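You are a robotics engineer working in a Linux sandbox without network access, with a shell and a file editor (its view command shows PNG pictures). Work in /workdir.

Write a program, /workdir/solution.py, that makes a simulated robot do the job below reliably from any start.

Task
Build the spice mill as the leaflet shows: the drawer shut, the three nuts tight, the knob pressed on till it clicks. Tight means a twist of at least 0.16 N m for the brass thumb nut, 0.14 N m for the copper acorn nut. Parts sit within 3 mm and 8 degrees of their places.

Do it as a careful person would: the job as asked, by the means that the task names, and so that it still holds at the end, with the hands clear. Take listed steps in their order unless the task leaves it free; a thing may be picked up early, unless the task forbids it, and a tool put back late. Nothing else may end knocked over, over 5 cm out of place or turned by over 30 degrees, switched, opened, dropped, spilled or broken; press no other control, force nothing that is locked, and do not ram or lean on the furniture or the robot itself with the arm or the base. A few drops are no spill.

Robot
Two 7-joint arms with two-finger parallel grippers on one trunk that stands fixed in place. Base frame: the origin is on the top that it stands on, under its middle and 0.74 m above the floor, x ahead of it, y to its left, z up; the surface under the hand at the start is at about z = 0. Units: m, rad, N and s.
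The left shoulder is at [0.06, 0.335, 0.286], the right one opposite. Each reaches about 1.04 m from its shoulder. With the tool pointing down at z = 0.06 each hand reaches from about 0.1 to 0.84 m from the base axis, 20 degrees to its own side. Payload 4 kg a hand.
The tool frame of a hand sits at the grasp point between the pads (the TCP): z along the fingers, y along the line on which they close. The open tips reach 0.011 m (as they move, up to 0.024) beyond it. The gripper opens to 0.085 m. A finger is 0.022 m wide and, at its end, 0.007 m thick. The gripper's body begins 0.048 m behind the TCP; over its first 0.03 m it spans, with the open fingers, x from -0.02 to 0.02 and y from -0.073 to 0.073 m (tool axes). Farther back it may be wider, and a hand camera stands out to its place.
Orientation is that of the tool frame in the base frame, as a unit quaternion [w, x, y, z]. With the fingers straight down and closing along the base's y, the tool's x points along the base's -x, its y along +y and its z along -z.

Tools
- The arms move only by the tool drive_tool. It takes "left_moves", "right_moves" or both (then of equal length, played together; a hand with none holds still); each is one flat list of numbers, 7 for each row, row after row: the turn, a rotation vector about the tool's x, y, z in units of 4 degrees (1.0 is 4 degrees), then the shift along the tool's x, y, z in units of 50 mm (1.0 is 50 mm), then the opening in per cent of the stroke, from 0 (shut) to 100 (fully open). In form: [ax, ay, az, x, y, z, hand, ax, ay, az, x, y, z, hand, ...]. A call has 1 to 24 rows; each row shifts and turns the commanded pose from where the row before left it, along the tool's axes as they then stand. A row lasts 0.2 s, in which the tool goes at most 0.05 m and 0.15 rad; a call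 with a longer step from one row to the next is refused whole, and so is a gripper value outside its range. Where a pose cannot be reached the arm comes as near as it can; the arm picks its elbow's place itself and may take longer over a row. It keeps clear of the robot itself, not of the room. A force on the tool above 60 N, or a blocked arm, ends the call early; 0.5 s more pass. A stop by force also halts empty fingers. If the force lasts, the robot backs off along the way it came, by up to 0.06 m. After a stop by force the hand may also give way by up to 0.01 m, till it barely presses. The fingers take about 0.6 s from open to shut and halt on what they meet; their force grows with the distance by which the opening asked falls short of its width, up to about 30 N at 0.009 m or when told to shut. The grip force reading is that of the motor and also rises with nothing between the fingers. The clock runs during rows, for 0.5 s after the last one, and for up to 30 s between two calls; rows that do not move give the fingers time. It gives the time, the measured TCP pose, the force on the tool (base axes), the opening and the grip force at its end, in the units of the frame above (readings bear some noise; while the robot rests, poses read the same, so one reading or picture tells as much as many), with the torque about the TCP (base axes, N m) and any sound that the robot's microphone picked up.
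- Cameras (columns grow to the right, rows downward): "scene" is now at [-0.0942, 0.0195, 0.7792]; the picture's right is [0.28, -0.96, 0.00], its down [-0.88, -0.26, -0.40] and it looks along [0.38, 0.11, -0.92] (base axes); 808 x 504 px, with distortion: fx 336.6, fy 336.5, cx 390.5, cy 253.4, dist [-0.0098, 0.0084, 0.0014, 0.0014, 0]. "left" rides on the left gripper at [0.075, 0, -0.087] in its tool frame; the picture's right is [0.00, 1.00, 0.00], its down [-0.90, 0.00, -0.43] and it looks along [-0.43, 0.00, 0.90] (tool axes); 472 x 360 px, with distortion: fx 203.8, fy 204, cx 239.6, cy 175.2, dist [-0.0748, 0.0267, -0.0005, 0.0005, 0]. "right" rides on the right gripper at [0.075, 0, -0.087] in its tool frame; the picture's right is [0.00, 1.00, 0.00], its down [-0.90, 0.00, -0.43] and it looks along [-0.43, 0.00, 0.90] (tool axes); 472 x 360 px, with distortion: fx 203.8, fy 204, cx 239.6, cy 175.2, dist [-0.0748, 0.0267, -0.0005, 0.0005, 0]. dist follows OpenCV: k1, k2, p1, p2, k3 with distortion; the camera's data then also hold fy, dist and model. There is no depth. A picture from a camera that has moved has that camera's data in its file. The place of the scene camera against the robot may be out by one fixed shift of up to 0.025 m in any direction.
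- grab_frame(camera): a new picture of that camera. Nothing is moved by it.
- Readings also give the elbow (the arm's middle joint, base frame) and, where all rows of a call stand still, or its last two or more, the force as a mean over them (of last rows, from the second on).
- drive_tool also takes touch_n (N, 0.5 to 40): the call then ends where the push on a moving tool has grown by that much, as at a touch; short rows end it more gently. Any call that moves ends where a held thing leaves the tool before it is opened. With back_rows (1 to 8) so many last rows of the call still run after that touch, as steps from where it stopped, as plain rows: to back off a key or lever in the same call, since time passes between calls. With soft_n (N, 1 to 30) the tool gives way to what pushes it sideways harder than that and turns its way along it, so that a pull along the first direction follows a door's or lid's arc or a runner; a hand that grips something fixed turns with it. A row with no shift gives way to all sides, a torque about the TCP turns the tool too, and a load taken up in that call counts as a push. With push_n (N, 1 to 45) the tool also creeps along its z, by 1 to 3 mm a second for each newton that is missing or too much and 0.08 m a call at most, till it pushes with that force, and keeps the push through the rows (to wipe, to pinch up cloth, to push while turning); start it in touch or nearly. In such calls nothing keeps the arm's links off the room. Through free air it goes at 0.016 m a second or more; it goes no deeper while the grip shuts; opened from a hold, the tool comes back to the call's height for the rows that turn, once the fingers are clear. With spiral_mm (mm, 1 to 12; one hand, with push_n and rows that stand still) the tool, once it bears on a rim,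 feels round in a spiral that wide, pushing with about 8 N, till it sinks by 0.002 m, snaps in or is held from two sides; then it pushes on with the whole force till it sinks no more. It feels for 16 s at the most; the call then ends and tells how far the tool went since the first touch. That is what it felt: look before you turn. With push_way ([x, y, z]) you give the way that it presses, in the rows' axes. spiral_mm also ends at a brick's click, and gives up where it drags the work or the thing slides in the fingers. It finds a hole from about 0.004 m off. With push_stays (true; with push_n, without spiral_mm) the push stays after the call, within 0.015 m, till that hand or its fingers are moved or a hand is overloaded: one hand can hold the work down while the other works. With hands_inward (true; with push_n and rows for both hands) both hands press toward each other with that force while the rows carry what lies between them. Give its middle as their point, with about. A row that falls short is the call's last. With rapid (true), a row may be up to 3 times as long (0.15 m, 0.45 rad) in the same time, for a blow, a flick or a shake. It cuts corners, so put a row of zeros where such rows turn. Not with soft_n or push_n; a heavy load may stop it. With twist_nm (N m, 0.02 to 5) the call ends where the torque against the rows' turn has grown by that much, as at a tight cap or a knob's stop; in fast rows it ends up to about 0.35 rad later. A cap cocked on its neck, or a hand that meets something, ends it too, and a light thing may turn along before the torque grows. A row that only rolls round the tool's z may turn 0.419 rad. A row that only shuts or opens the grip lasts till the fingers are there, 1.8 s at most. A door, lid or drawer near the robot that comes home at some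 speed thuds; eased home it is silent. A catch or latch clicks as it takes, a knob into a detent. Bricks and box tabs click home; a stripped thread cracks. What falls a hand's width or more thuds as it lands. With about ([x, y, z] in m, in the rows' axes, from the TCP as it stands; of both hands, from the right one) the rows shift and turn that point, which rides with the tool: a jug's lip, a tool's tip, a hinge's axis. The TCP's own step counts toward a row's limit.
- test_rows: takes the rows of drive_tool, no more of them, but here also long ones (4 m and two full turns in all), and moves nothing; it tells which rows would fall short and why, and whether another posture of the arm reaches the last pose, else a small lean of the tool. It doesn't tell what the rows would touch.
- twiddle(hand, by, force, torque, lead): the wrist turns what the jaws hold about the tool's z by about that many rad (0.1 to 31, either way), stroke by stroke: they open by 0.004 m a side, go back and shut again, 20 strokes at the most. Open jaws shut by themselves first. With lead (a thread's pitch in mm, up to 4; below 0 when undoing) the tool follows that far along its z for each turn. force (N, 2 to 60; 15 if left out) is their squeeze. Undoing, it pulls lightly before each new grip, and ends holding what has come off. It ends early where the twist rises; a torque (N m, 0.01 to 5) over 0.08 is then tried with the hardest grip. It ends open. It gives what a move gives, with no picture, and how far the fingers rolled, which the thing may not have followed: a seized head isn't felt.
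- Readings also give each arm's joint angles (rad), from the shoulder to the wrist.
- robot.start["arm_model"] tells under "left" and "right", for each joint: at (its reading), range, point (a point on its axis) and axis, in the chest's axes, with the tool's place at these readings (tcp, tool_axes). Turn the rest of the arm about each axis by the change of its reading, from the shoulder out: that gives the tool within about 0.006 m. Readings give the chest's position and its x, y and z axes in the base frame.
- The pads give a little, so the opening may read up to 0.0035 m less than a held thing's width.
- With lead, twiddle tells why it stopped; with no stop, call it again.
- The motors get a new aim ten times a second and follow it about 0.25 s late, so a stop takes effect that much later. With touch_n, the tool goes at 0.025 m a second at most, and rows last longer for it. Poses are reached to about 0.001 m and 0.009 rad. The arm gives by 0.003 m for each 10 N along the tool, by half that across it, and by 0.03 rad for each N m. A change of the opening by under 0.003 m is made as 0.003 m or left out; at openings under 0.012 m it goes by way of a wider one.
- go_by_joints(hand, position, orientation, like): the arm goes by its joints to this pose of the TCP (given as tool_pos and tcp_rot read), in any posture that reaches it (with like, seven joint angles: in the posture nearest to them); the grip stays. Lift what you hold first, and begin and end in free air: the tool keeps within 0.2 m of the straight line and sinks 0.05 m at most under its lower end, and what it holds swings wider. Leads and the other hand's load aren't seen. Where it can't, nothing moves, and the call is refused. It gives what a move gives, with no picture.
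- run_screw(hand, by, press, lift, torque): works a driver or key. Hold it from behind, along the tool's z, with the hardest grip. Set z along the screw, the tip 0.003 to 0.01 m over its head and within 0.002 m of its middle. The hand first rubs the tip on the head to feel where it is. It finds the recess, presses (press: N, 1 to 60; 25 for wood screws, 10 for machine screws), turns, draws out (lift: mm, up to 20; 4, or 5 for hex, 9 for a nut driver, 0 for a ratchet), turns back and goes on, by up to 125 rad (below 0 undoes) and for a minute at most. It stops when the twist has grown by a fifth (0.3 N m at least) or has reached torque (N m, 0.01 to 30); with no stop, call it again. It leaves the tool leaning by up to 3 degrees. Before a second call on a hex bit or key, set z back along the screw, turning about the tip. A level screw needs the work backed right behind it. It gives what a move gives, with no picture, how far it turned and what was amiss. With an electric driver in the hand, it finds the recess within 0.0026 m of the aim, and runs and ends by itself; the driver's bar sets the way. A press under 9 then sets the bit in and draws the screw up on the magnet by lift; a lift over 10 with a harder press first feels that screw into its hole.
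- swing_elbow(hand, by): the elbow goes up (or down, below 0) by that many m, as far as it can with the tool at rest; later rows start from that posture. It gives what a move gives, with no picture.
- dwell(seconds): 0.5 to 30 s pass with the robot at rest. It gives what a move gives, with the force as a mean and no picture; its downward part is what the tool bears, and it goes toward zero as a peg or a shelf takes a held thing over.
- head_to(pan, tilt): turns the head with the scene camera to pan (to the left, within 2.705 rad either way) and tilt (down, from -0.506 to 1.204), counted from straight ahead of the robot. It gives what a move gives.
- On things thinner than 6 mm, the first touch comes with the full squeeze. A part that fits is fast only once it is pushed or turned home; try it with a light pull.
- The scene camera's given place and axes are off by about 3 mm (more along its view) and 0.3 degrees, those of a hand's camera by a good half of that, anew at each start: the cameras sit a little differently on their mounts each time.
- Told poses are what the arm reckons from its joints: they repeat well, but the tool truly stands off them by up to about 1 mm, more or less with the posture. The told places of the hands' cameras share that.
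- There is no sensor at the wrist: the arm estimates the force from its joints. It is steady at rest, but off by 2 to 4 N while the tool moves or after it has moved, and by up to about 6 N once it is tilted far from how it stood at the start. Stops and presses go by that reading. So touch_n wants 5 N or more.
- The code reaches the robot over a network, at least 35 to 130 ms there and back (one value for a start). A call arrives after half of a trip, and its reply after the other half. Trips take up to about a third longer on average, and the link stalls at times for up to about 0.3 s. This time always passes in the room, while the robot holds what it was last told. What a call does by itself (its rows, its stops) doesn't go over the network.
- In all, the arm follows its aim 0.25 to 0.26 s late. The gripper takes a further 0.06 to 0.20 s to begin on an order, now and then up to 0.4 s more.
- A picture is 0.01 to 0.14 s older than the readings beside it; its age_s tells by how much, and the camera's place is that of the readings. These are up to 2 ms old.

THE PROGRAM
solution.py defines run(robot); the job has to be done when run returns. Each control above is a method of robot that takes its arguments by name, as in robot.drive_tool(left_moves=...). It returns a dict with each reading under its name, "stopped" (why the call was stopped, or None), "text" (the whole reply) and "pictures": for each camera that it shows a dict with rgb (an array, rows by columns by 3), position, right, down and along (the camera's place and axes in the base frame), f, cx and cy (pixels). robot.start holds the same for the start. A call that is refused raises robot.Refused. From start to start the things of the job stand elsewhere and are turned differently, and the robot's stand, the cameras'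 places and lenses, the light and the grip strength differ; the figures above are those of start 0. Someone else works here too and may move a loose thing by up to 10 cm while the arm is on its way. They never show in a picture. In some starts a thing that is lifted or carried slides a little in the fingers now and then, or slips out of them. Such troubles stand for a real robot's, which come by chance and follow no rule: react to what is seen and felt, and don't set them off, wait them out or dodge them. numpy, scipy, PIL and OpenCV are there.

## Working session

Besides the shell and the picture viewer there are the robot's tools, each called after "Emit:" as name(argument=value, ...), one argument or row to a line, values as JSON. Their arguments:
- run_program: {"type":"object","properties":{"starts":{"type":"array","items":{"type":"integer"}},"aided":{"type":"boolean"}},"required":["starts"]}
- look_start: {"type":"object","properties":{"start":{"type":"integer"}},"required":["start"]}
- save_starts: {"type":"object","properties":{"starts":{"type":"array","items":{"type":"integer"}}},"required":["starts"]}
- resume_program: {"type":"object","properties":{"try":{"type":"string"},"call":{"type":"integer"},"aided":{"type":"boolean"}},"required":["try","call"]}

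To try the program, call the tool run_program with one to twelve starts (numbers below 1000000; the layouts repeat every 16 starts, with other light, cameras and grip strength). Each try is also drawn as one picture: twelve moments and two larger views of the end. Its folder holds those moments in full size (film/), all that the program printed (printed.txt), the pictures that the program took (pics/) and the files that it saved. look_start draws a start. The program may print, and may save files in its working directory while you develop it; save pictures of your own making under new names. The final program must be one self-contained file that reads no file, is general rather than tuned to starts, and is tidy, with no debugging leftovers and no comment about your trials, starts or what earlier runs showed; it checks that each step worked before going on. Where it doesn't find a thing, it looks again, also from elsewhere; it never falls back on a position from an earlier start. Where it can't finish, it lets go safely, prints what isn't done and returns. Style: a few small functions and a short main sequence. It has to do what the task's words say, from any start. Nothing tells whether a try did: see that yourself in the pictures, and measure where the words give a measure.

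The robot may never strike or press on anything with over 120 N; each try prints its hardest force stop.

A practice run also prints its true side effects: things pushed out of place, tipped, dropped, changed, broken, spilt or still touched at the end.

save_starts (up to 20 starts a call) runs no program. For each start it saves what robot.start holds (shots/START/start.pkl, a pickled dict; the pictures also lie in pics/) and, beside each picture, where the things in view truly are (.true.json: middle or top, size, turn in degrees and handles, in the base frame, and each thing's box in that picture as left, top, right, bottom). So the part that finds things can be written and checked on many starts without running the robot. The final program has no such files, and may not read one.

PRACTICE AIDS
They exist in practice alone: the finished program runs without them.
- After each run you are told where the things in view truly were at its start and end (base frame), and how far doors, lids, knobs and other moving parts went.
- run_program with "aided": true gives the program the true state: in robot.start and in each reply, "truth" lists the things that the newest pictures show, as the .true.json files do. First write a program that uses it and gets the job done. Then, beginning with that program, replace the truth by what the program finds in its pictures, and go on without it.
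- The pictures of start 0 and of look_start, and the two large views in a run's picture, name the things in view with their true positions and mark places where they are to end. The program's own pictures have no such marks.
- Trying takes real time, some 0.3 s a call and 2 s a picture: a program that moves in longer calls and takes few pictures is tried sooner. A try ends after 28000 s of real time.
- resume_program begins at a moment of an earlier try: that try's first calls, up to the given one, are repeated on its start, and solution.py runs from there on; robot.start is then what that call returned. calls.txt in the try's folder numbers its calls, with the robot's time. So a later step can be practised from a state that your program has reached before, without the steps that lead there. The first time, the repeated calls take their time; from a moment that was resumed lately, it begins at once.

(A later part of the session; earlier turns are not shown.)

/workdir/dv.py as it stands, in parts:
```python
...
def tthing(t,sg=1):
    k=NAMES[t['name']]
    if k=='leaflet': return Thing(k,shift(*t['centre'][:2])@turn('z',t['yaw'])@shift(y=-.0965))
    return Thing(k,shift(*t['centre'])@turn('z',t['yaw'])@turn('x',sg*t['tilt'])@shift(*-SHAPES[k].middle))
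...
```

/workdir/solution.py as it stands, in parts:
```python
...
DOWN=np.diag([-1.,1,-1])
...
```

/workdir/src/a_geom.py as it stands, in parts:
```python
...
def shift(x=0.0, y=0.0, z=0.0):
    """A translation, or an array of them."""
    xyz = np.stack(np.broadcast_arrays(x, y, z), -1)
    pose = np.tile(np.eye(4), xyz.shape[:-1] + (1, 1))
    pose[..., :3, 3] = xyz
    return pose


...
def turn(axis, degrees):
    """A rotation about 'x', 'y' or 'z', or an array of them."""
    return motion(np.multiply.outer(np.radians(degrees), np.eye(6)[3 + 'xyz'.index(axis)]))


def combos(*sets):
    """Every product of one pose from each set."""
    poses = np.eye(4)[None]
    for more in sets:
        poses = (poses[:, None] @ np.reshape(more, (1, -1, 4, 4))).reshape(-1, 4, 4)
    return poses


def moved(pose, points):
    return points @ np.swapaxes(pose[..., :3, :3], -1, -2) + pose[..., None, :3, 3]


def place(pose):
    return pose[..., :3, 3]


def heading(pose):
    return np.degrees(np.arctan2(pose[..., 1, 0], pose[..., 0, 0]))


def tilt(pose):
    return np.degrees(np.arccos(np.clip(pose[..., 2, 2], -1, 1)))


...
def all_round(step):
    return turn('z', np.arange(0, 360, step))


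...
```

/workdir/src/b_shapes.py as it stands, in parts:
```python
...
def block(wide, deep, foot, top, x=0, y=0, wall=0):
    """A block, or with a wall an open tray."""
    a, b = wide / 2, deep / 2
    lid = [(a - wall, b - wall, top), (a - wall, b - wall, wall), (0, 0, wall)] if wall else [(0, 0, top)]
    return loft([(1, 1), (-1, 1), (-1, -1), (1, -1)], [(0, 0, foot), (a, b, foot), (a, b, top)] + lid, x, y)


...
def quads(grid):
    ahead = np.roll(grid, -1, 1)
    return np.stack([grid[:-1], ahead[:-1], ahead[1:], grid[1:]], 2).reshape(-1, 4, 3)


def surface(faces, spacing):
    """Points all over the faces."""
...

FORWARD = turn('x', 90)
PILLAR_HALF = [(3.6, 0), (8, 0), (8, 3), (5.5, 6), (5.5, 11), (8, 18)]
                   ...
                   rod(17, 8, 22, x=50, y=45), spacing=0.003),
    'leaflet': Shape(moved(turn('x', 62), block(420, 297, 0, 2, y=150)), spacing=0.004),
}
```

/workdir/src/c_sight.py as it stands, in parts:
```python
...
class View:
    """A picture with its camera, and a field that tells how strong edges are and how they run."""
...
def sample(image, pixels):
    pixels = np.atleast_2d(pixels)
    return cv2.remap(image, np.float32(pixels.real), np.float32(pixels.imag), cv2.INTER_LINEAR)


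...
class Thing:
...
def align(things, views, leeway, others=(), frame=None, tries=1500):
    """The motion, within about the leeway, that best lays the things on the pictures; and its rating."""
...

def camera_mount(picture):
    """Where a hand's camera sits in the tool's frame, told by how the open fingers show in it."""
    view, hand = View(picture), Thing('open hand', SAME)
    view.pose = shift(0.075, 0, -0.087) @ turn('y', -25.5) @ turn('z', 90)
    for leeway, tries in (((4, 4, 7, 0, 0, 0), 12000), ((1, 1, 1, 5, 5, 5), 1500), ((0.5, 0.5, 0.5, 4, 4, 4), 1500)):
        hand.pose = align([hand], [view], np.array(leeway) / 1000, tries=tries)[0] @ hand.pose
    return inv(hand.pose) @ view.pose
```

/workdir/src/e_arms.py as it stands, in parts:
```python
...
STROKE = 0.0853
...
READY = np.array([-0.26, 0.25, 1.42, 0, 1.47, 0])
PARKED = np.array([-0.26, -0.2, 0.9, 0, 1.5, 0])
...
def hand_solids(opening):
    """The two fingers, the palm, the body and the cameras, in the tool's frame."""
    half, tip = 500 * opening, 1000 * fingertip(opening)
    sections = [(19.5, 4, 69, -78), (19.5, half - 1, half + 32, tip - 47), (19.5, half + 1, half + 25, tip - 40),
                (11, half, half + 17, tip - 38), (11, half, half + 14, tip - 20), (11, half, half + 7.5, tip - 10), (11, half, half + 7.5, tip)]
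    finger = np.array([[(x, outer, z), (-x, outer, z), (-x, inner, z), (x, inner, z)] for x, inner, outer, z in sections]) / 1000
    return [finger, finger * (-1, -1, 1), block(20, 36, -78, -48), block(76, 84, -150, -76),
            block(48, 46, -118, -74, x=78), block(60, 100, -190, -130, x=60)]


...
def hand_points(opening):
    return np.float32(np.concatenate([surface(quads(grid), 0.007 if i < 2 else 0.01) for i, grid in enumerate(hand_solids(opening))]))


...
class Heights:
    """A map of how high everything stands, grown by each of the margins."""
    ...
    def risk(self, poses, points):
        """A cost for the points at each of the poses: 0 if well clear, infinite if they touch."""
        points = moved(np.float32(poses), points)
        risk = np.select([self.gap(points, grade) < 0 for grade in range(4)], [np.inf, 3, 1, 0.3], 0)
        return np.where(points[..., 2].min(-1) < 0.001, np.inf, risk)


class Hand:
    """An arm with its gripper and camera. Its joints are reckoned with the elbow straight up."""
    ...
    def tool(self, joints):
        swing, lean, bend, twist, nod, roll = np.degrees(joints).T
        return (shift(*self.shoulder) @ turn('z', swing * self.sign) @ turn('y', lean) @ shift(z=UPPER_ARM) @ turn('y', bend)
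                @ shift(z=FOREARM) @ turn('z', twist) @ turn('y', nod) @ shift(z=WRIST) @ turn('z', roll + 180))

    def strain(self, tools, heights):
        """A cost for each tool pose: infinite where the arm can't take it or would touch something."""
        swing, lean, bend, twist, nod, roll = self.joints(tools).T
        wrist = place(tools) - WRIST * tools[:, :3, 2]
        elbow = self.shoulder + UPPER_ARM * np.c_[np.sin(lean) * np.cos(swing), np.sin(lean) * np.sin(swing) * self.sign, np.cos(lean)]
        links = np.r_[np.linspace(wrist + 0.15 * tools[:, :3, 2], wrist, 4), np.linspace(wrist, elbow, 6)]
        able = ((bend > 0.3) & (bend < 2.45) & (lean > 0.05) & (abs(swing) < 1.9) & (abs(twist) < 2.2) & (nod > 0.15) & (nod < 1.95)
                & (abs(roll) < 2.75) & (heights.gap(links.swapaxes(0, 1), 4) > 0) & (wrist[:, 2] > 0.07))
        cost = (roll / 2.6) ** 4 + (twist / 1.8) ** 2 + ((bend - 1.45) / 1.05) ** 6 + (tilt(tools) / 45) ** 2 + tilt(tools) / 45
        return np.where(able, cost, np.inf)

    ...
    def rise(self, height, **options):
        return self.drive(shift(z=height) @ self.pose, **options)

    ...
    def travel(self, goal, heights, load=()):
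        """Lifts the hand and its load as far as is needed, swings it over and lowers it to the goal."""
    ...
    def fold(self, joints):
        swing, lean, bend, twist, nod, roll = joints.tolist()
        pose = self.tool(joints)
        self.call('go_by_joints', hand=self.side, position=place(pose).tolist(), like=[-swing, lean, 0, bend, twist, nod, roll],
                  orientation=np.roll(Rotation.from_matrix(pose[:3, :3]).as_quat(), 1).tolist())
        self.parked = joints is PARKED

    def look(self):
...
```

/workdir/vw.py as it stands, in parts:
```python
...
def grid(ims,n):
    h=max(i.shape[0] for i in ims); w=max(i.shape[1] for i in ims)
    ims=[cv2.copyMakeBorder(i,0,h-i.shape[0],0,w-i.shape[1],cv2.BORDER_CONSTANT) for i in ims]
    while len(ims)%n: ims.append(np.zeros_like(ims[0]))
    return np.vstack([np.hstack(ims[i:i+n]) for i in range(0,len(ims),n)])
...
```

View /workdir/v/a.png

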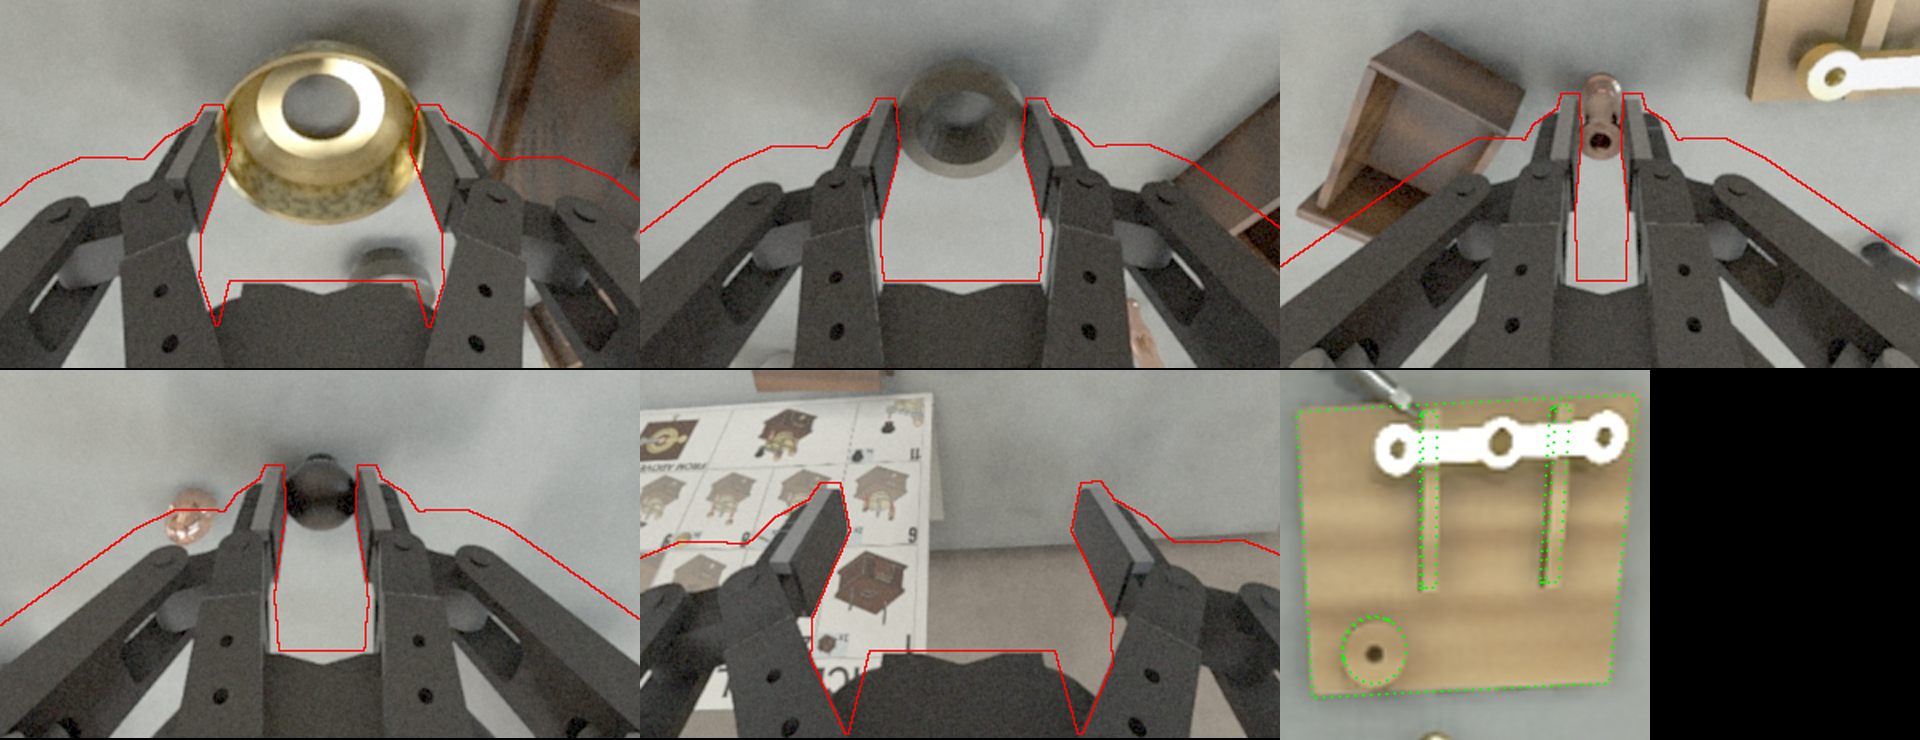

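```bash
cd /workdir; python - <<'E'
s=open('src/e_arms.py').read()
s=s.replace("[(19.5, 4, 69, -78), (19.5, half - 1, half + 32, tip - 47), (19.5, half + 1, half + 25, tip - 40),","[(19.5, 4, 68, -78), (17, half - 1, half + 31, tip - 49), (19.5, half + 1, half + 17, tip - 41),")
s=s.replace("block(20, 36, -78, -48)","block(22, 54, -78, -48)")
open('src/e_arms.py','w').write(s)
E
cat > src/d_find.py <<'E'
# ---------------------------------------------------------------- finding things

def find_leaflet(view):
    """The leaflet is a sheet full of dark print on a bright ground."""
    paper = cv2.morphologyEx(view.colour[..., 0], cv2.MORPH_CLOSE, np.ones((5, 5)))
    ink = np.minimum(cv2.blur(np.minimum(paper - view.colour[..., 0], 0.2), (13, 13)), 0.04)
    printed = ink * np.clip(paper - np.median(paper), 0, 0.3)
    poses = combos(shift(*np.mgrid[0.2:1:0.02, -0.7:0.7:0.02]), all_round(6))
    poses = poses[(place(poses) * poses[:, :3, 1]).sum(1) > 0.05]
    sheet = SHAPES['leaflet'].points
    pixels = view.pixels(moved(poses, sheet[::len(sheet) // 60]))
    score = np.concatenate([sample(printed, part).mean(1) for part in np.array_split(pixels, 10)])
    found = [Thing('leaflet', pose) for pose in poses[np.argsort(-score)[:40:5]]]
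    return max(found, key=lambda leaflet: [fit(leaflet, [view], (reach, reach, reach / 2, 0, 0, 4 * reach)) for reach in (0.03, 0.01)][-1])


E
python - <<'E'
s=open('/workdir/src/c_sight.py').read()
s=s.replace('''def camera_mount''','''def fit(thing, views, leeway, **options):
    """Lays one thing on the pictures and returns the rating."""
    change, rating = align([thing], views, np.array(leeway), **options)
    thing.pose = change @ thing.pose
    return rating


def camera_mount''')
s=s.replace("hand.pose = align([hand], [view], np.array(leeway) / 1000, tries=tries)[0] @ hand.pose","fit(hand, [view], np.array(leeway) / 1000, tries=tries)")
open('/workdir/src/c_sight.py','w').write(s)
E
cat > t5.py <<'E'
from dv import *
for s in range(32):
    d=pickle.load(open(f'shots/{s}/start.pkl','rb'))
    L=tthing([t for t in json.load(open(f'shots/{s}/pics/000_scene.true.json'))['things'] if t['name']=='leaflet'][0])
    v=View(d['pictures']['scene']); t0=time.time(); F=find_leaflet(v); e=inv(L.pose)@F.pose
    print(s,place(e)*1000,heading(e).round(1),round(fit(F,[v],[.001]*6),2),round(time.time()-t0,1))
E
python t5.py
```

```text
0 [-165.9206   60.1197   -1.1399] -53.8 0.1 0.9
1 [-182.0702   86.8456   -6.9762] -64.8 0.06 0.4
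2 [14.2407 15.263  -2.3293] 0.7 0.41 0.4
3 [  8.7752  42.6131 -28.7868] 0.4 0.39 0.4
4 [111.9835 136.9391   2.5634] 90.8 0.05 0.4
5 [ 3.6311 60.1058  0.2448] -31.0 0.12 0.7
6 [-41.4479 -11.09    -0.5032] -23.5 0.07 0.5
7 [-49.9642 156.2417   5.2759] 109.2 0.16 0.4
8 [ -6.7928 -13.3494   5.1417] 0.5 0.5 0.4
9 [-86.6354 254.2297   0.9121] -95.5 0.08 0.8
10 [-18.1036 115.2601   1.079 ] -47.6 0.06 0.5
11 [-12.9489  11.719    0.6651] 0.1 0.49 0.4
12 [-38.89    81.4889 -14.328 ] 104.9 0.2 0.6
13 [-70.3752  85.7916 -12.1081] -29.1 0.08 0.4
14 [-22.4253 117.5571   3.5757] 85.3 0.05 0.4
15 [28.4975 -5.0811 21.0681] -0.3 0.39 0.5
16 [-163.4667   40.5909   -3.7813] -46.2 0.08 0.6
17 [-116.3838  110.9799   -7.0198] -83.9 0.07 0.5
18 [-83.5265  29.5291 -20.922 ] 0.8 0.3 0.5
19 [ 7.9021 69.7795  4.984 ] 19.5 0.07 0.5
20 [213.2815 135.5496  -2.1792] 85.9 0.11 0.9
21 [-54.2813 170.5375  -2.7079] 113.1 0.15 0.5
22 [-53.9456 107.6758  -3.2411] 101.0 0.18 0.6
23 [-54.945  111.3726   2.9703] 110.1 0.17 0.7
24 [-9.7735 70.6922  1.6838] -33.5 0.08 0.6
25 [88.2766 28.5283 -8.1179] 32.4 0.06 0.5
26 [48.4785 44.7753  1.6549] -103.7 0.19 0.6
27 [2.7365 0.528  3.4275] 0.3 0.48 0.6
28 [-205.1425   63.4258    3.0489] -68.9 0.08 0.5
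29 [16.6064 41.997   8.3839] 27.8 0.11 0.5
30 [-55.2338  71.7506  -1.5731] -16.6 0.1 0.9
31 [-15.6673   2.5193 -11.6743] -0.7 0.38 0.6
```

```bash
cd /workdir; cat > src/d_find.py <<'E'
# ---------------------------------------------------------------- finding things

def find_leaflet(view):
    """The leaflet is a sheet full of dark print on a bright ground."""
    paper = cv2.morphologyEx(view.colour[..., 0], cv2.MORPH_CLOSE, np.ones((5, 5)))
    ink = np.uint8((paper - view.colour[..., 0] > 0.12) & (paper > np.median(paper) + 0.15))
    printed = np.float32(cv2.morphologyEx(ink, cv2.MORPH_CLOSE, np.ones((25, 25)))) - 0.35
    poses = combos(shift(*np.mgrid[0.2:1:0.02, -0.7:0.7:0.02]), all_round(6))
    poses = poses[(place(poses) * poses[:, :3, 1]).sum(1) > 0.05]
    pixels = view.pixels(moved(poses, surface(quads(SHEET), 0.04)[::3]))
    area = np.sqrt(pixels.var(1) ** 2 - abs((pixels ** 2).mean(1) - pixels.mean(1) ** 2) ** 2)
    score = area * np.concatenate([sample(printed, part).mean(1) for part in np.array_split(pixels, 10)])
    found = [Thing('leaflet', pose) for pose in poses[np.argsort(-score)[:200:10]]]
    return max(found, key=lambda leaflet: [fit(leaflet, [view], (reach, reach, reach / 3, 0, 0, 4 * reach)) for reach in (0.025, 0.01)][-1])


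E
sed -i "s/'leaflet': Shape(moved(turn('x', 62), block(420, 297, 0, 2, y=150)), spacing=0.004)/'leaflet': Shape(SHEET, spacing=0.004)/; s/^FORWARD = turn('x', 90)/FORWARD = turn('x', 90)\nSHEET = moved(turn('x', 62), block(420, 297, 0, 2, y=150))/" src/b_shapes.py; python t5.py
```

```text
0 [2.8467 3.8384 4.8937] -0.5 0.47 1.6
1 [  8.0438 -17.1441   8.5258] 0.4 0.5 1.0
2 [14.361  15.2631 -2.2944] 0.7 0.41 1.5
3 [72.4771 99.589   3.7339] -10.3 0.09 1.0
4 [ -9.6436 136.583   -1.6857] -10.1 0.13 1.4
5 [10.7468  3.4595 -2.7985] 0.3 0.4 0.8
6 [-309.656   467.829    -1.8802] -78.0 0.21 0.9
7 [19.7971 -3.1269  4.3832] 0.6 0.51 1.0
8 [ -6.6239 -14.0302   5.7015] 0.5 0.5 1.2
9 [ 12.8519 102.9373   2.8679] -95.4 0.06 0.9
10 [-22.467  -10.2613  13.2705] 0.2 0.46 1.2
11 [-12.3497  12.4106  -0.3207] 0.1 0.49 0.9
12 [9.6403 1.9756 3.5074] -0.7 0.48 1.3
13 [ 15.6375 129.1711  -0.9118] 0.4 0.3 0.8
14 [-12.593    3.4291   9.2909] 0.4 0.5 1.5
15 [13.8539 10.6401  2.3797] -0.7 0.32 1.2
16 [ 22.9462 -11.6192   4.0386] -0.5 0.47 0.8
17 [14.2279  4.5593 -1.1465] 0.3 0.47 1.1
18 [ 6.6045  8.3604 -5.2717] 0.8 0.45 0.9
19 [-94.4899 126.1818   1.3085] -80.2 0.07 1.1
20 [ -2.3086  37.3092 -12.2974] -0.3 0.41 1.0
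21 [10.3457 -1.2334  8.1141] -0.1 0.54 1.3
22 [-0.4875 -5.9141  7.5736] -0.2 0.5 1.2
23 [-1.8612 -3.4561  1.4483] 0.7 0.45 1.5
24 [10.8799 15.0127 -5.8606] 0.6 0.54 1.2
25 [-9.6386  2.6963  3.6885] -0.5 0.44 1.2
26 [  5.9023  -3.3828 -10.0806] -0.2 0.42 1.4
27 [2.9998 0.515  3.304 ] 0.3 0.48 1.1
28 [1.067  0.7092 4.6356] -1.0 0.46 1.4
29 [13.4561 94.5858 -8.2623] 19.3 0.12 1.2
30 [ -1.4032 -23.6426   4.9424] -0.1 0.54 1.1
31 [-14.2459   1.3649  -9.6257] -0.7 0.38 1.6
```

```bash
cd /workdir; cat > t6.py <<'E'
from dv import *
ims=[]
for s in (3,4,6,9,13,19,29,11):
    d=pickle.load(open(f'shots/{s}/start.pkl','rb'))
    view=View(d['pictures']['scene'])
    paper = cv2.morphologyEx(view.colour[..., 0], cv2.MORPH_CLOSE, np.ones((5, 5)))
    ink = np.uint8((paper - view.colour[..., 0] > 0.12) & (paper > np.median(paper) + 0.15))
    pr=cv2.morphologyEx(ink, cv2.MORPH_CLOSE, np.ones((25, 25)))
    im=np.dstack([ink*255,pr*120,np.uint8(np.clip((paper-np.median(paper))*400,0,255))])
    ims.append(cv2.resize(im,None,fx=.58,fy=.58,interpolation=cv2.INTER_AREA))
cv2.imwrite('v/a.png',grid(ims,4))
E
python t6.py
```

```text
(no output)
```

View /workdir/v/a.png

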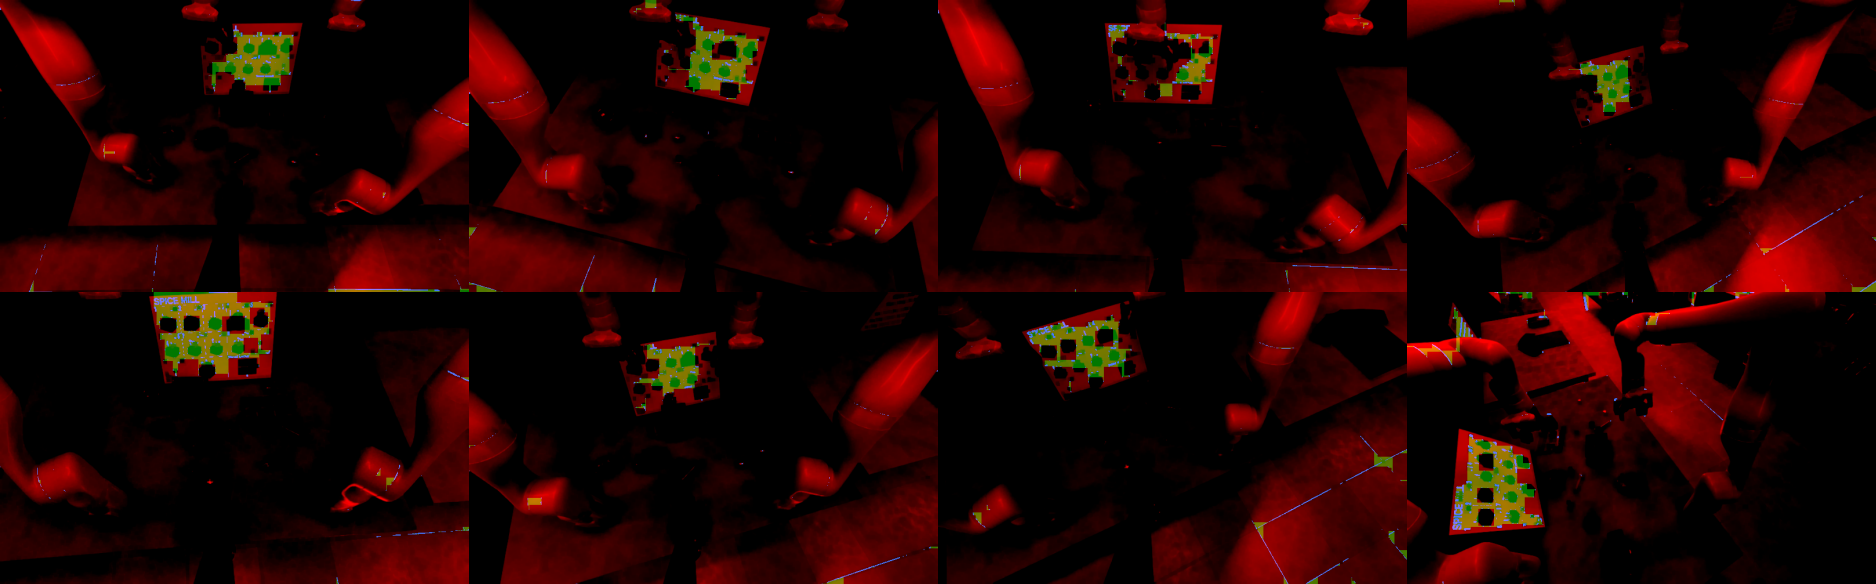

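```bash
cd /workdir; cat > src/d_find.py <<'E'
# ---------------------------------------------------------------- finding things

def find_leaflet(view):
    """The leaflet is the sheet that faces the robot and is brighter than its surroundings on all sides."""
    poses = np.float32(combos(shift(*np.mgrid[0.2:1:0.015, -0.7:0.7:0.015]), all_round(4)))
    poses = poses[(place(poses) * poses[:, :3, 1]).sum(1) > 0.05]
    border = np.linspace(SHEET[1], np.roll(SHEET[1], 1, 0), 6, endpoint=False).reshape(-1, 3)
    inward, light = 0.07 * (SHEET[0, 0] - border), cv2.GaussianBlur(view.colour[..., 0], (0, 0), 1.5)
    score = []
    for some in np.array_split(poses, 20):
        inside, outside = (sample(light, view.pixels(moved(some, border + side * inward))) for side in (1, -1))
        score.extend((np.clip(inside - outside, 0, 0.15) * (outside > 3)).mean(1))
    found = [Thing('leaflet', pose) for pose in poses[np.argsort(score)[-15:]]]
    ratings = [[fit(leaflet, [view], (far, far, far / 3, 0, 0, 4 * far)) for far in (0.02, 0.006)][-1] for leaflet in found]
    return found[np.argmax(ratings)] if max(ratings) > 0.2 else None


E
python t5.py
```

```text
0 [3.2149 3.4724 5.2771] -0.4 0.47 0.9
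1 [  8.0922 -17.818    9.0495] 0.3 0.5 0.8
2 [12.8903  2.9299  6.5795] 0.7 0.42 0.9
3 [-8.5357 -1.5521  0.6221] 0.9 0.42 0.8
4 [-6.3059  0.2974 13.0279] -0.4 0.54 0.9
5 [11.4204 -6.3766  9.3573] 0.2 0.46 0.8
6 [-9.0059  5.4074  3.474 ] -0.4 0.52 0.9
7 [19.863  -3.5049  4.713 ] 0.6 0.51 0.8
8 [ -6.7319 -13.5337   5.306 ] 0.5 0.5 0.9
9 [  1.9071 -16.0707  12.406 ] 0.3 0.42 0.9
10 [-21.6098  -8.3014  11.4744] 0.3 0.46 0.9
11 [-12.7329  11.8835   0.4601] 0.1 0.49 1.0
12 [10.2488  0.9874  4.3833] -0.7 0.49 0.8
13 [-10.9875  14.9409  -6.8832] -1.6 0.49 0.8
14 [-12.5589   3.9549   8.9001] 0.4 0.5 0.8
15 [13.3565 11.0412  1.7838] -0.7 0.32 1.0
16 [ 23.4547 -13.3819   5.4514] -0.6 0.48 0.8
17 [ 15.6693 -10.2493   8.5133] 0.1 0.54 0.9
18 [ 6.5747  8.134  -5.1463] 0.8 0.45 0.9
19 [-14.6999  11.9382   4.7296] -0.7 0.38 0.9
20 [-5.0839  7.4868  7.4831] -0.2 0.49 1.0
21 [10.3352 -1.0392  7.9579] -0.1 0.54 0.9
22 [-0.3296 -5.7009  7.4736] -0.2 0.5 0.9
23 [-1.8151 -3.554   1.5962] 0.7 0.45 1.0
24 [10.3348 -2.443   6.0042] 0.7 0.59 0.8
25 [-9.9378  2.3989  3.8595] -0.6 0.44 0.8
26 [ -0.2652 -17.1487   7.1275] -0.3 0.4 0.9
27 [3.2568 0.7551 2.8806] 0.3 0.48 1.0
28 [ 2.0424 -0.6351  5.7759] -0.9 0.46 0.8
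29 [-14.5927  11.6122  -2.5104] -0.1 0.48 0.9
30 [ -1.7673 -25.4968   6.5872] -0.1 0.54 0.7
31 [-13.0376   0.3771  -8.2059] -0.7 0.38 0.9
```

```bash
cd /workdir; cat > src/f_bench.py <<'E'
# ---------------------------------------------------------------- the bench

class Bench:
    """The two hands and all that is known about the table."""

    def __init__(self, robot):
        self.robot, self.things = robot, []
        self.hands = [Hand(robot, side) for side in ('left', 'right')]

    def heights(self, *without):
        return Heights([thing for thing in self.things if thing not in without])

    def park(self, hand):
        if not hand.parked:
            hand.travel(hand.tool(READY), self.heights())
            hand.fold(PARKED)

    def use(self, hand):
        self.park(self.other(hand))
        if hand.parked:
            hand.fold(READY)

    def other(self, hand):
        return self.hands[hand is self.hands[0]]

    def look_at(self, point, distance):
        """Takes a picture of the point with the hand that gets there most easily."""
        heights, options = self.heights(), []
        for hand in self.hands:
            poses = combos(shift(*point), all_round(15), turn('y', [-25, -12, 0, 15, 30]), DOWN,
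                           shift(*-moved(hand.mount, np.array([0, 0, distance]))[0]))
            cost = hand.strain(poses, heights) + 10 * heights.risk(poses, 1.3 * hand_points(STROKE)) + 0.5 * hand.parked
            options.append((cost.min(), hand.sign, hand, poses[cost.argmin()]))
        cost, _, hand, pose = min(options)
        if np.isinf(cost):
            return []
        self.use(hand)
        hand.travel(pose, heights)
        return [hand.look()]

    def overview(self):
        return View(self.robot.grab_frame(camera='scene')['pictures']['scene'])


E
cat > harness.py <<'E'


import pickle, time
np.set_printoptions(precision=4, suppress=True, linewidth=170)
class Spy:
    def __init__(s,robot):
        s.r=robot; s.start=robot.start; s.Refused=robot.Refused; s.last=robot.start; s.pics=[]; s.n=0; s.drift=0
        s.truth={}
    def __getattr__(s,name):
        def f(**k):
            s.n+=1
            r=getattr(s.r,name)(**k)
            if name=='grab_frame':
                p=dict(r['pictures'][k['camera']]); p.update(cam=k['camera'],n=s.n,truth=r.get('truth'),read={a:b for a,b in s.last.items() if a not in('pictures','text','truth','arm_model')})
                s.pics.append(p)
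            elif name!='test_rows':
                s.last=r
                if r['stopped']: print(f'   [{s.n} t={r["time"]}] {name} stopped:',r['stopped'][:130])
                for l in r['text'].split('\n'):
                    if 'heard' in l: print(f'   [{s.n} t={r["time"]}]',l)
                for h in('left','right'):
                    q=r[h+'_joint angles']
                    if abs(q[2])>max(0.3,s.drift+0.1) and s.n>6: s.drift=abs(q[2]); print(f'   [{s.n}] drift',h,q)
            return r
        return f
    def save(s):
        pickle.dump(dict(start=s.start,pics=s.pics),open('log.pkl','wb'))
E
cat > x1.py <<'E'
def run(robot):
    robot=Spy(robot)
    try:
        bench=Bench(robot)
        for hand in bench.hands:
            hand.rise(0.42-hand.pose[2,3]); hand.fold(PARKED)
        print(robot.last['time'])
        leaflet=find_leaflet(bench.overview()); leaflet.pose[2,3]=0; bench.things=[leaflet]
        spots=moved(leaflet.pose,np.array([(x,y,0) for x in(-.36,-.12,.12,.36) for y in(-.36,-.1)]))
        for spot in sorted(spots,key=lambda p:np.arctan2(p[1],p[0]+0.2)):
            v=bench.look_at(spot,0.33)
            print(robot.last['time'],spot,[(robot.pics[-1]['cam'],place(a.pose),tilt(a.pose)) for a in v])
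    finally: robot.save()
E
cat > build.sh <<'E'
#!/bin/sh
# build.sh            -> final program ; build.sh x.py -> with the harness and x.py
cd /workdir
if [ -z "$1" ]; then cat src/*.py > solution.py; else cat src/*.py harness.py "$@" > solution.py; fi
wc -l solution.py
E
chmod +x build.sh; tail -3 src/e_arms.py; printf '\n\n' >> src/e_arms.py
sed -i 's/(tilt(tools) \/ 45) \*\* 2 + tilt(tools) \/ 45/slant ** 2 + slant/; s/^        cost = (roll \/ 2.6)/        slant = (180 - tilt(tools)) \/ 45\n        cost = (roll \/ 2.6)/' src/e_arms.py; ./build.sh x1.py
```

```text
        return view


594 solution.py
```

Emit:
run_program(
  starts=[0,11],
  aided=true,
)

```text
start 0: the program ran to its end; ended at 75 s after 40 calls; force stops 0; side effects: none; picture: runs/023_start0/film.png
truly, at the start (base frame, m): wooden mill box middle [0.382, 0.169, 0.064], turned 175.0 degrees; small wooden drawer middle [0.221, 0.357, 0.02], turned 176.0 degrees; steel burr spindle middle [0.068, -0.123, 0.01], turned 100.0 degrees; iron burr ring middle [0.35, 0.447, 0.011], turned -83.0 degrees; brass hopper middle [0.245, 0.482, 0.019], turned 17.0 degrees; brass bridge bar middle [0.295, 0.012, 0.022], turned -101.0 degrees; copper pillar middle [0.183, 0.258, 0.02], turned -112.0 degrees; copper pillar middle [0.402, 0.309, 0.02], turned -139.0 degrees; steel crank middle [0.218, -0.18, 0.012], turned -147.0 degrees; brass thumb nut middle [0.072, 0.231, 0.008], turned 101.0 degrees; brass thumb nut middle [0.21, -0.035, 0.008], turned -53.0 degrees; copper acorn nut middle [0.265, 0.182, 0.012], turned 17.0 degrees; black crank knob middle [0.179, 0.202, 0.016], turned -153.0 degrees; wooden parts board middle [0.34, -0.01, 0.011], turned -101.0 degrees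; leaflet middle [0.607, 0.212, 0.133], turned -89.0 degrees
truly, at the end (base frame, m): wooden mill box middle [0.382, 0.169, 0.064], turned 175.0 degrees; small wooden drawer middle [0.221, 0.357, 0.02], turned 176.0 degrees; steel burr spindle middle [0.068, -0.123, 0.01], turned 100.0 degrees; iron burr ring middle [0.35, 0.447, 0.011], turned -83.0 degrees; brass hopper middle [0.245, 0.482, 0.019], turned 17.0 degrees; brass bridge bar middle [0.295, 0.012, 0.022], turned -101.0 degrees; copper pillar middle [0.183, 0.258, 0.02], turned -112.0 degrees; copper pillar middle [0.402, 0.309, 0.02], turned -139.0 degrees; steel crank middle [0.218, -0.18, 0.012], turned -147.0 degrees; brass thumb nut middle [0.072, 0.231, 0.008], turned 101.0 degrees; brass thumb nut middle [0.21, -0.035, 0.008], turned -53.0 degrees; copper acorn nut middle [0.265, 0.182, 0.012], turned 17.0 degrees; black crank knob middle [0.179, 0.202, 0.016], turned -153.0 degrees
17.5
   [9] drift left [1.171, 0.675, -0.307, 1.208, 0.201, 1.29, -0.422]
30.5 [ 0.1582 -0.1494  0.    ] [('left', array([ 0.2307, -0.271 ,  0.2971]), np.float64(154.54814719750473))]
36.1 [ 0.4182 -0.1461  0.    ] [('left', array([ 0.5555, -0.1083,  0.2986]), np.float64(154.71110070393485))]
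40.6 [0.4152 0.0939 0.    ] [('left', array([0.5405, 0.0244, 0.2971]), np.float64(154.09405015033664))]
   [21] drift left [0.794, 0.197, -0.496, 2.012, 0.124, 0.956, -0.047]
47.2 [0.1552 0.0906 0.    ] [('left', array([ 0.194 , -0.047 ,  0.2975]), np.float64(154.02726510250903))]
57.8 [0.4122 0.3338 0.    ] [('left', array([0.5542, 0.3352, 0.2971]), np.float64(154.48538831834293))]
62.2 [0.1522 0.3306 0.    ] [('left', array([0.3546, 0.3318, 0.2609]), np.float64(142.08367898019878))]
68.4 [0.4092 0.5738 0.    ] [('left', array([0.5319, 0.6456, 0.2978]), np.float64(154.6221527611224))]
75.0 [0.1492 0.5706 0.    ] [('left', array([0.1857, 0.709 , 0.297 ]), np.float64(154.23847467066008))]

start 11: the program ran to its end; ended at 72 s after 39 calls; force stops 0; side effects: none; picture: runs/023_start11/film.png
truly, at the start (base frame, m): wooden mill box middle [0.487, -0.007, 0.064], turned 171.0 degrees; small wooden drawer middle [0.269, -0.108, 0.02], turned 162.0 degrees; steel burr spindle middle [0.653, -0.07, 0.01], turned 94.0 degrees; iron burr ring middle [0.157, 0.086, 0.011], turned -26.0 degrees; brass hopper middle [0.39, 0.222, 0.019], turned 1.0 degrees; brass bridge bar middle [0.63, 0.188, 0.022], turned -11.0 degrees; copper pillar middle [0.411, 0.139, 0.02], turned 99.0 degrees; copper pillar middle [0.25, 0.16, 0.02], turned 76.0 degrees; steel crank middle [0.342, 0.117, 0.012], turned 152.0 degrees; brass thumb nut middle [0.911, 0.041, 0.008], turned 92.0 degrees; brass thumb nut middle [0.759, -0.097, 0.008], turned 60.0 degrees; copper acorn nut middle [0.659, 0.09, 0.012], turned 104.0 degrees; black crank knob middle [0.678, -0.005, 0.016], turned -163.0 degrees; leaflet middle [0.38, 0.4, 0.133], turned 10.0 degrees; wooden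 parts board middle [0.651, 0.233, 0.011], turned -11.0 degrees
truly, at the end (base frame, m): wooden mill box middle [0.487, -0.007, 0.064], turned 171.0 degrees; small wooden drawer middle [0.269, -0.108, 0.02], turned 162.0 degrees; steel burr spindle middle [0.653, -0.07, 0.01], turned 94.0 degrees; iron burr ring middle [0.157, 0.086, 0.011], turned -26.0 degrees; brass hopper middle [0.39, 0.222, 0.019], turned 1.0 degrees; brass bridge bar middle [0.63, 0.188, 0.022], turned -11.0 degrees; copper pillar middle [0.25, 0.16, 0.02], turned 76.0 degrees; steel crank middle [0.342, 0.117, 0.012], turned 152.0 degrees; brass thumb nut middle [0.911, 0.041, 0.008], turned 92.0 degrees; brass thumb nut middle [0.759, -0.097, 0.008], turned 60.0 degrees; copper acorn nut middle [0.659, 0.09, 0.012], turned 104.0 degrees; black crank knob middle [0.678, -0.005, 0.016], turned -163.0 degrees; leaflet middle [0.38, 0.4, 0.133], turned 10.0 degrees
19.2
   [9] drift left [1.197, 0.524, -0.328, 1.487, 0.178, 1.161, -0.77]
32.5 [ 0.0908 -0.103   0.    ] [('left', array([ 0.1921, -0.2025,  0.2973]), np.float64(154.4304716581285))]
37.8 [ 0.3271 -0.0609  0.    ] [('left', array([ 0.3993, -0.1838,  0.2979]), np.float64(154.6292389029823))]
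44.4 [ 0.5634 -0.0189  0.    ] [('left', array([0.6636, 0.0817, 0.298 ]), np.float64(154.4748045080022))]
50.8 [0.7997 0.0232 0.    ] [('left', array([0.7753, 0.0315, 0.3288]), np.float64(175.4794097332314))]
55.6 [0.7541 0.2792 0.    ] [('left', array([0.8156, 0.2794, 0.3245]), np.float64(169.36172986831986))]
59.9 [0.5178 0.2371 0.    ] [('left', array([0.6564, 0.2023, 0.2969]), np.float64(154.330403778295))]
65.4 [0.2815 0.1951 0.    ] [('left', array([0.4066, 0.1253, 0.2976]), np.float64(154.31948900922))]
   [37] drift left [0.656, 0.175, -0.496, 2.136, -0.042, 1.025, -0.602]
71.4 [0.0452 0.153  0.    ] [('left', array([0.2204, 0.053 , 0.2618]), np.float64(142.40989142164645))]
```

```bash
cd /workdir; python - <<'E'
s=open('harness.py').read()
s=s.replace("class Spy:","import builtins\ndef print(*a):\n    with open('log.txt','a') as f: builtins.print(*a,file=f)\nclass Spy:")
open('harness.py','w').write(s)
E
./build.sh x1.py
```

```text
597 solution.py
```

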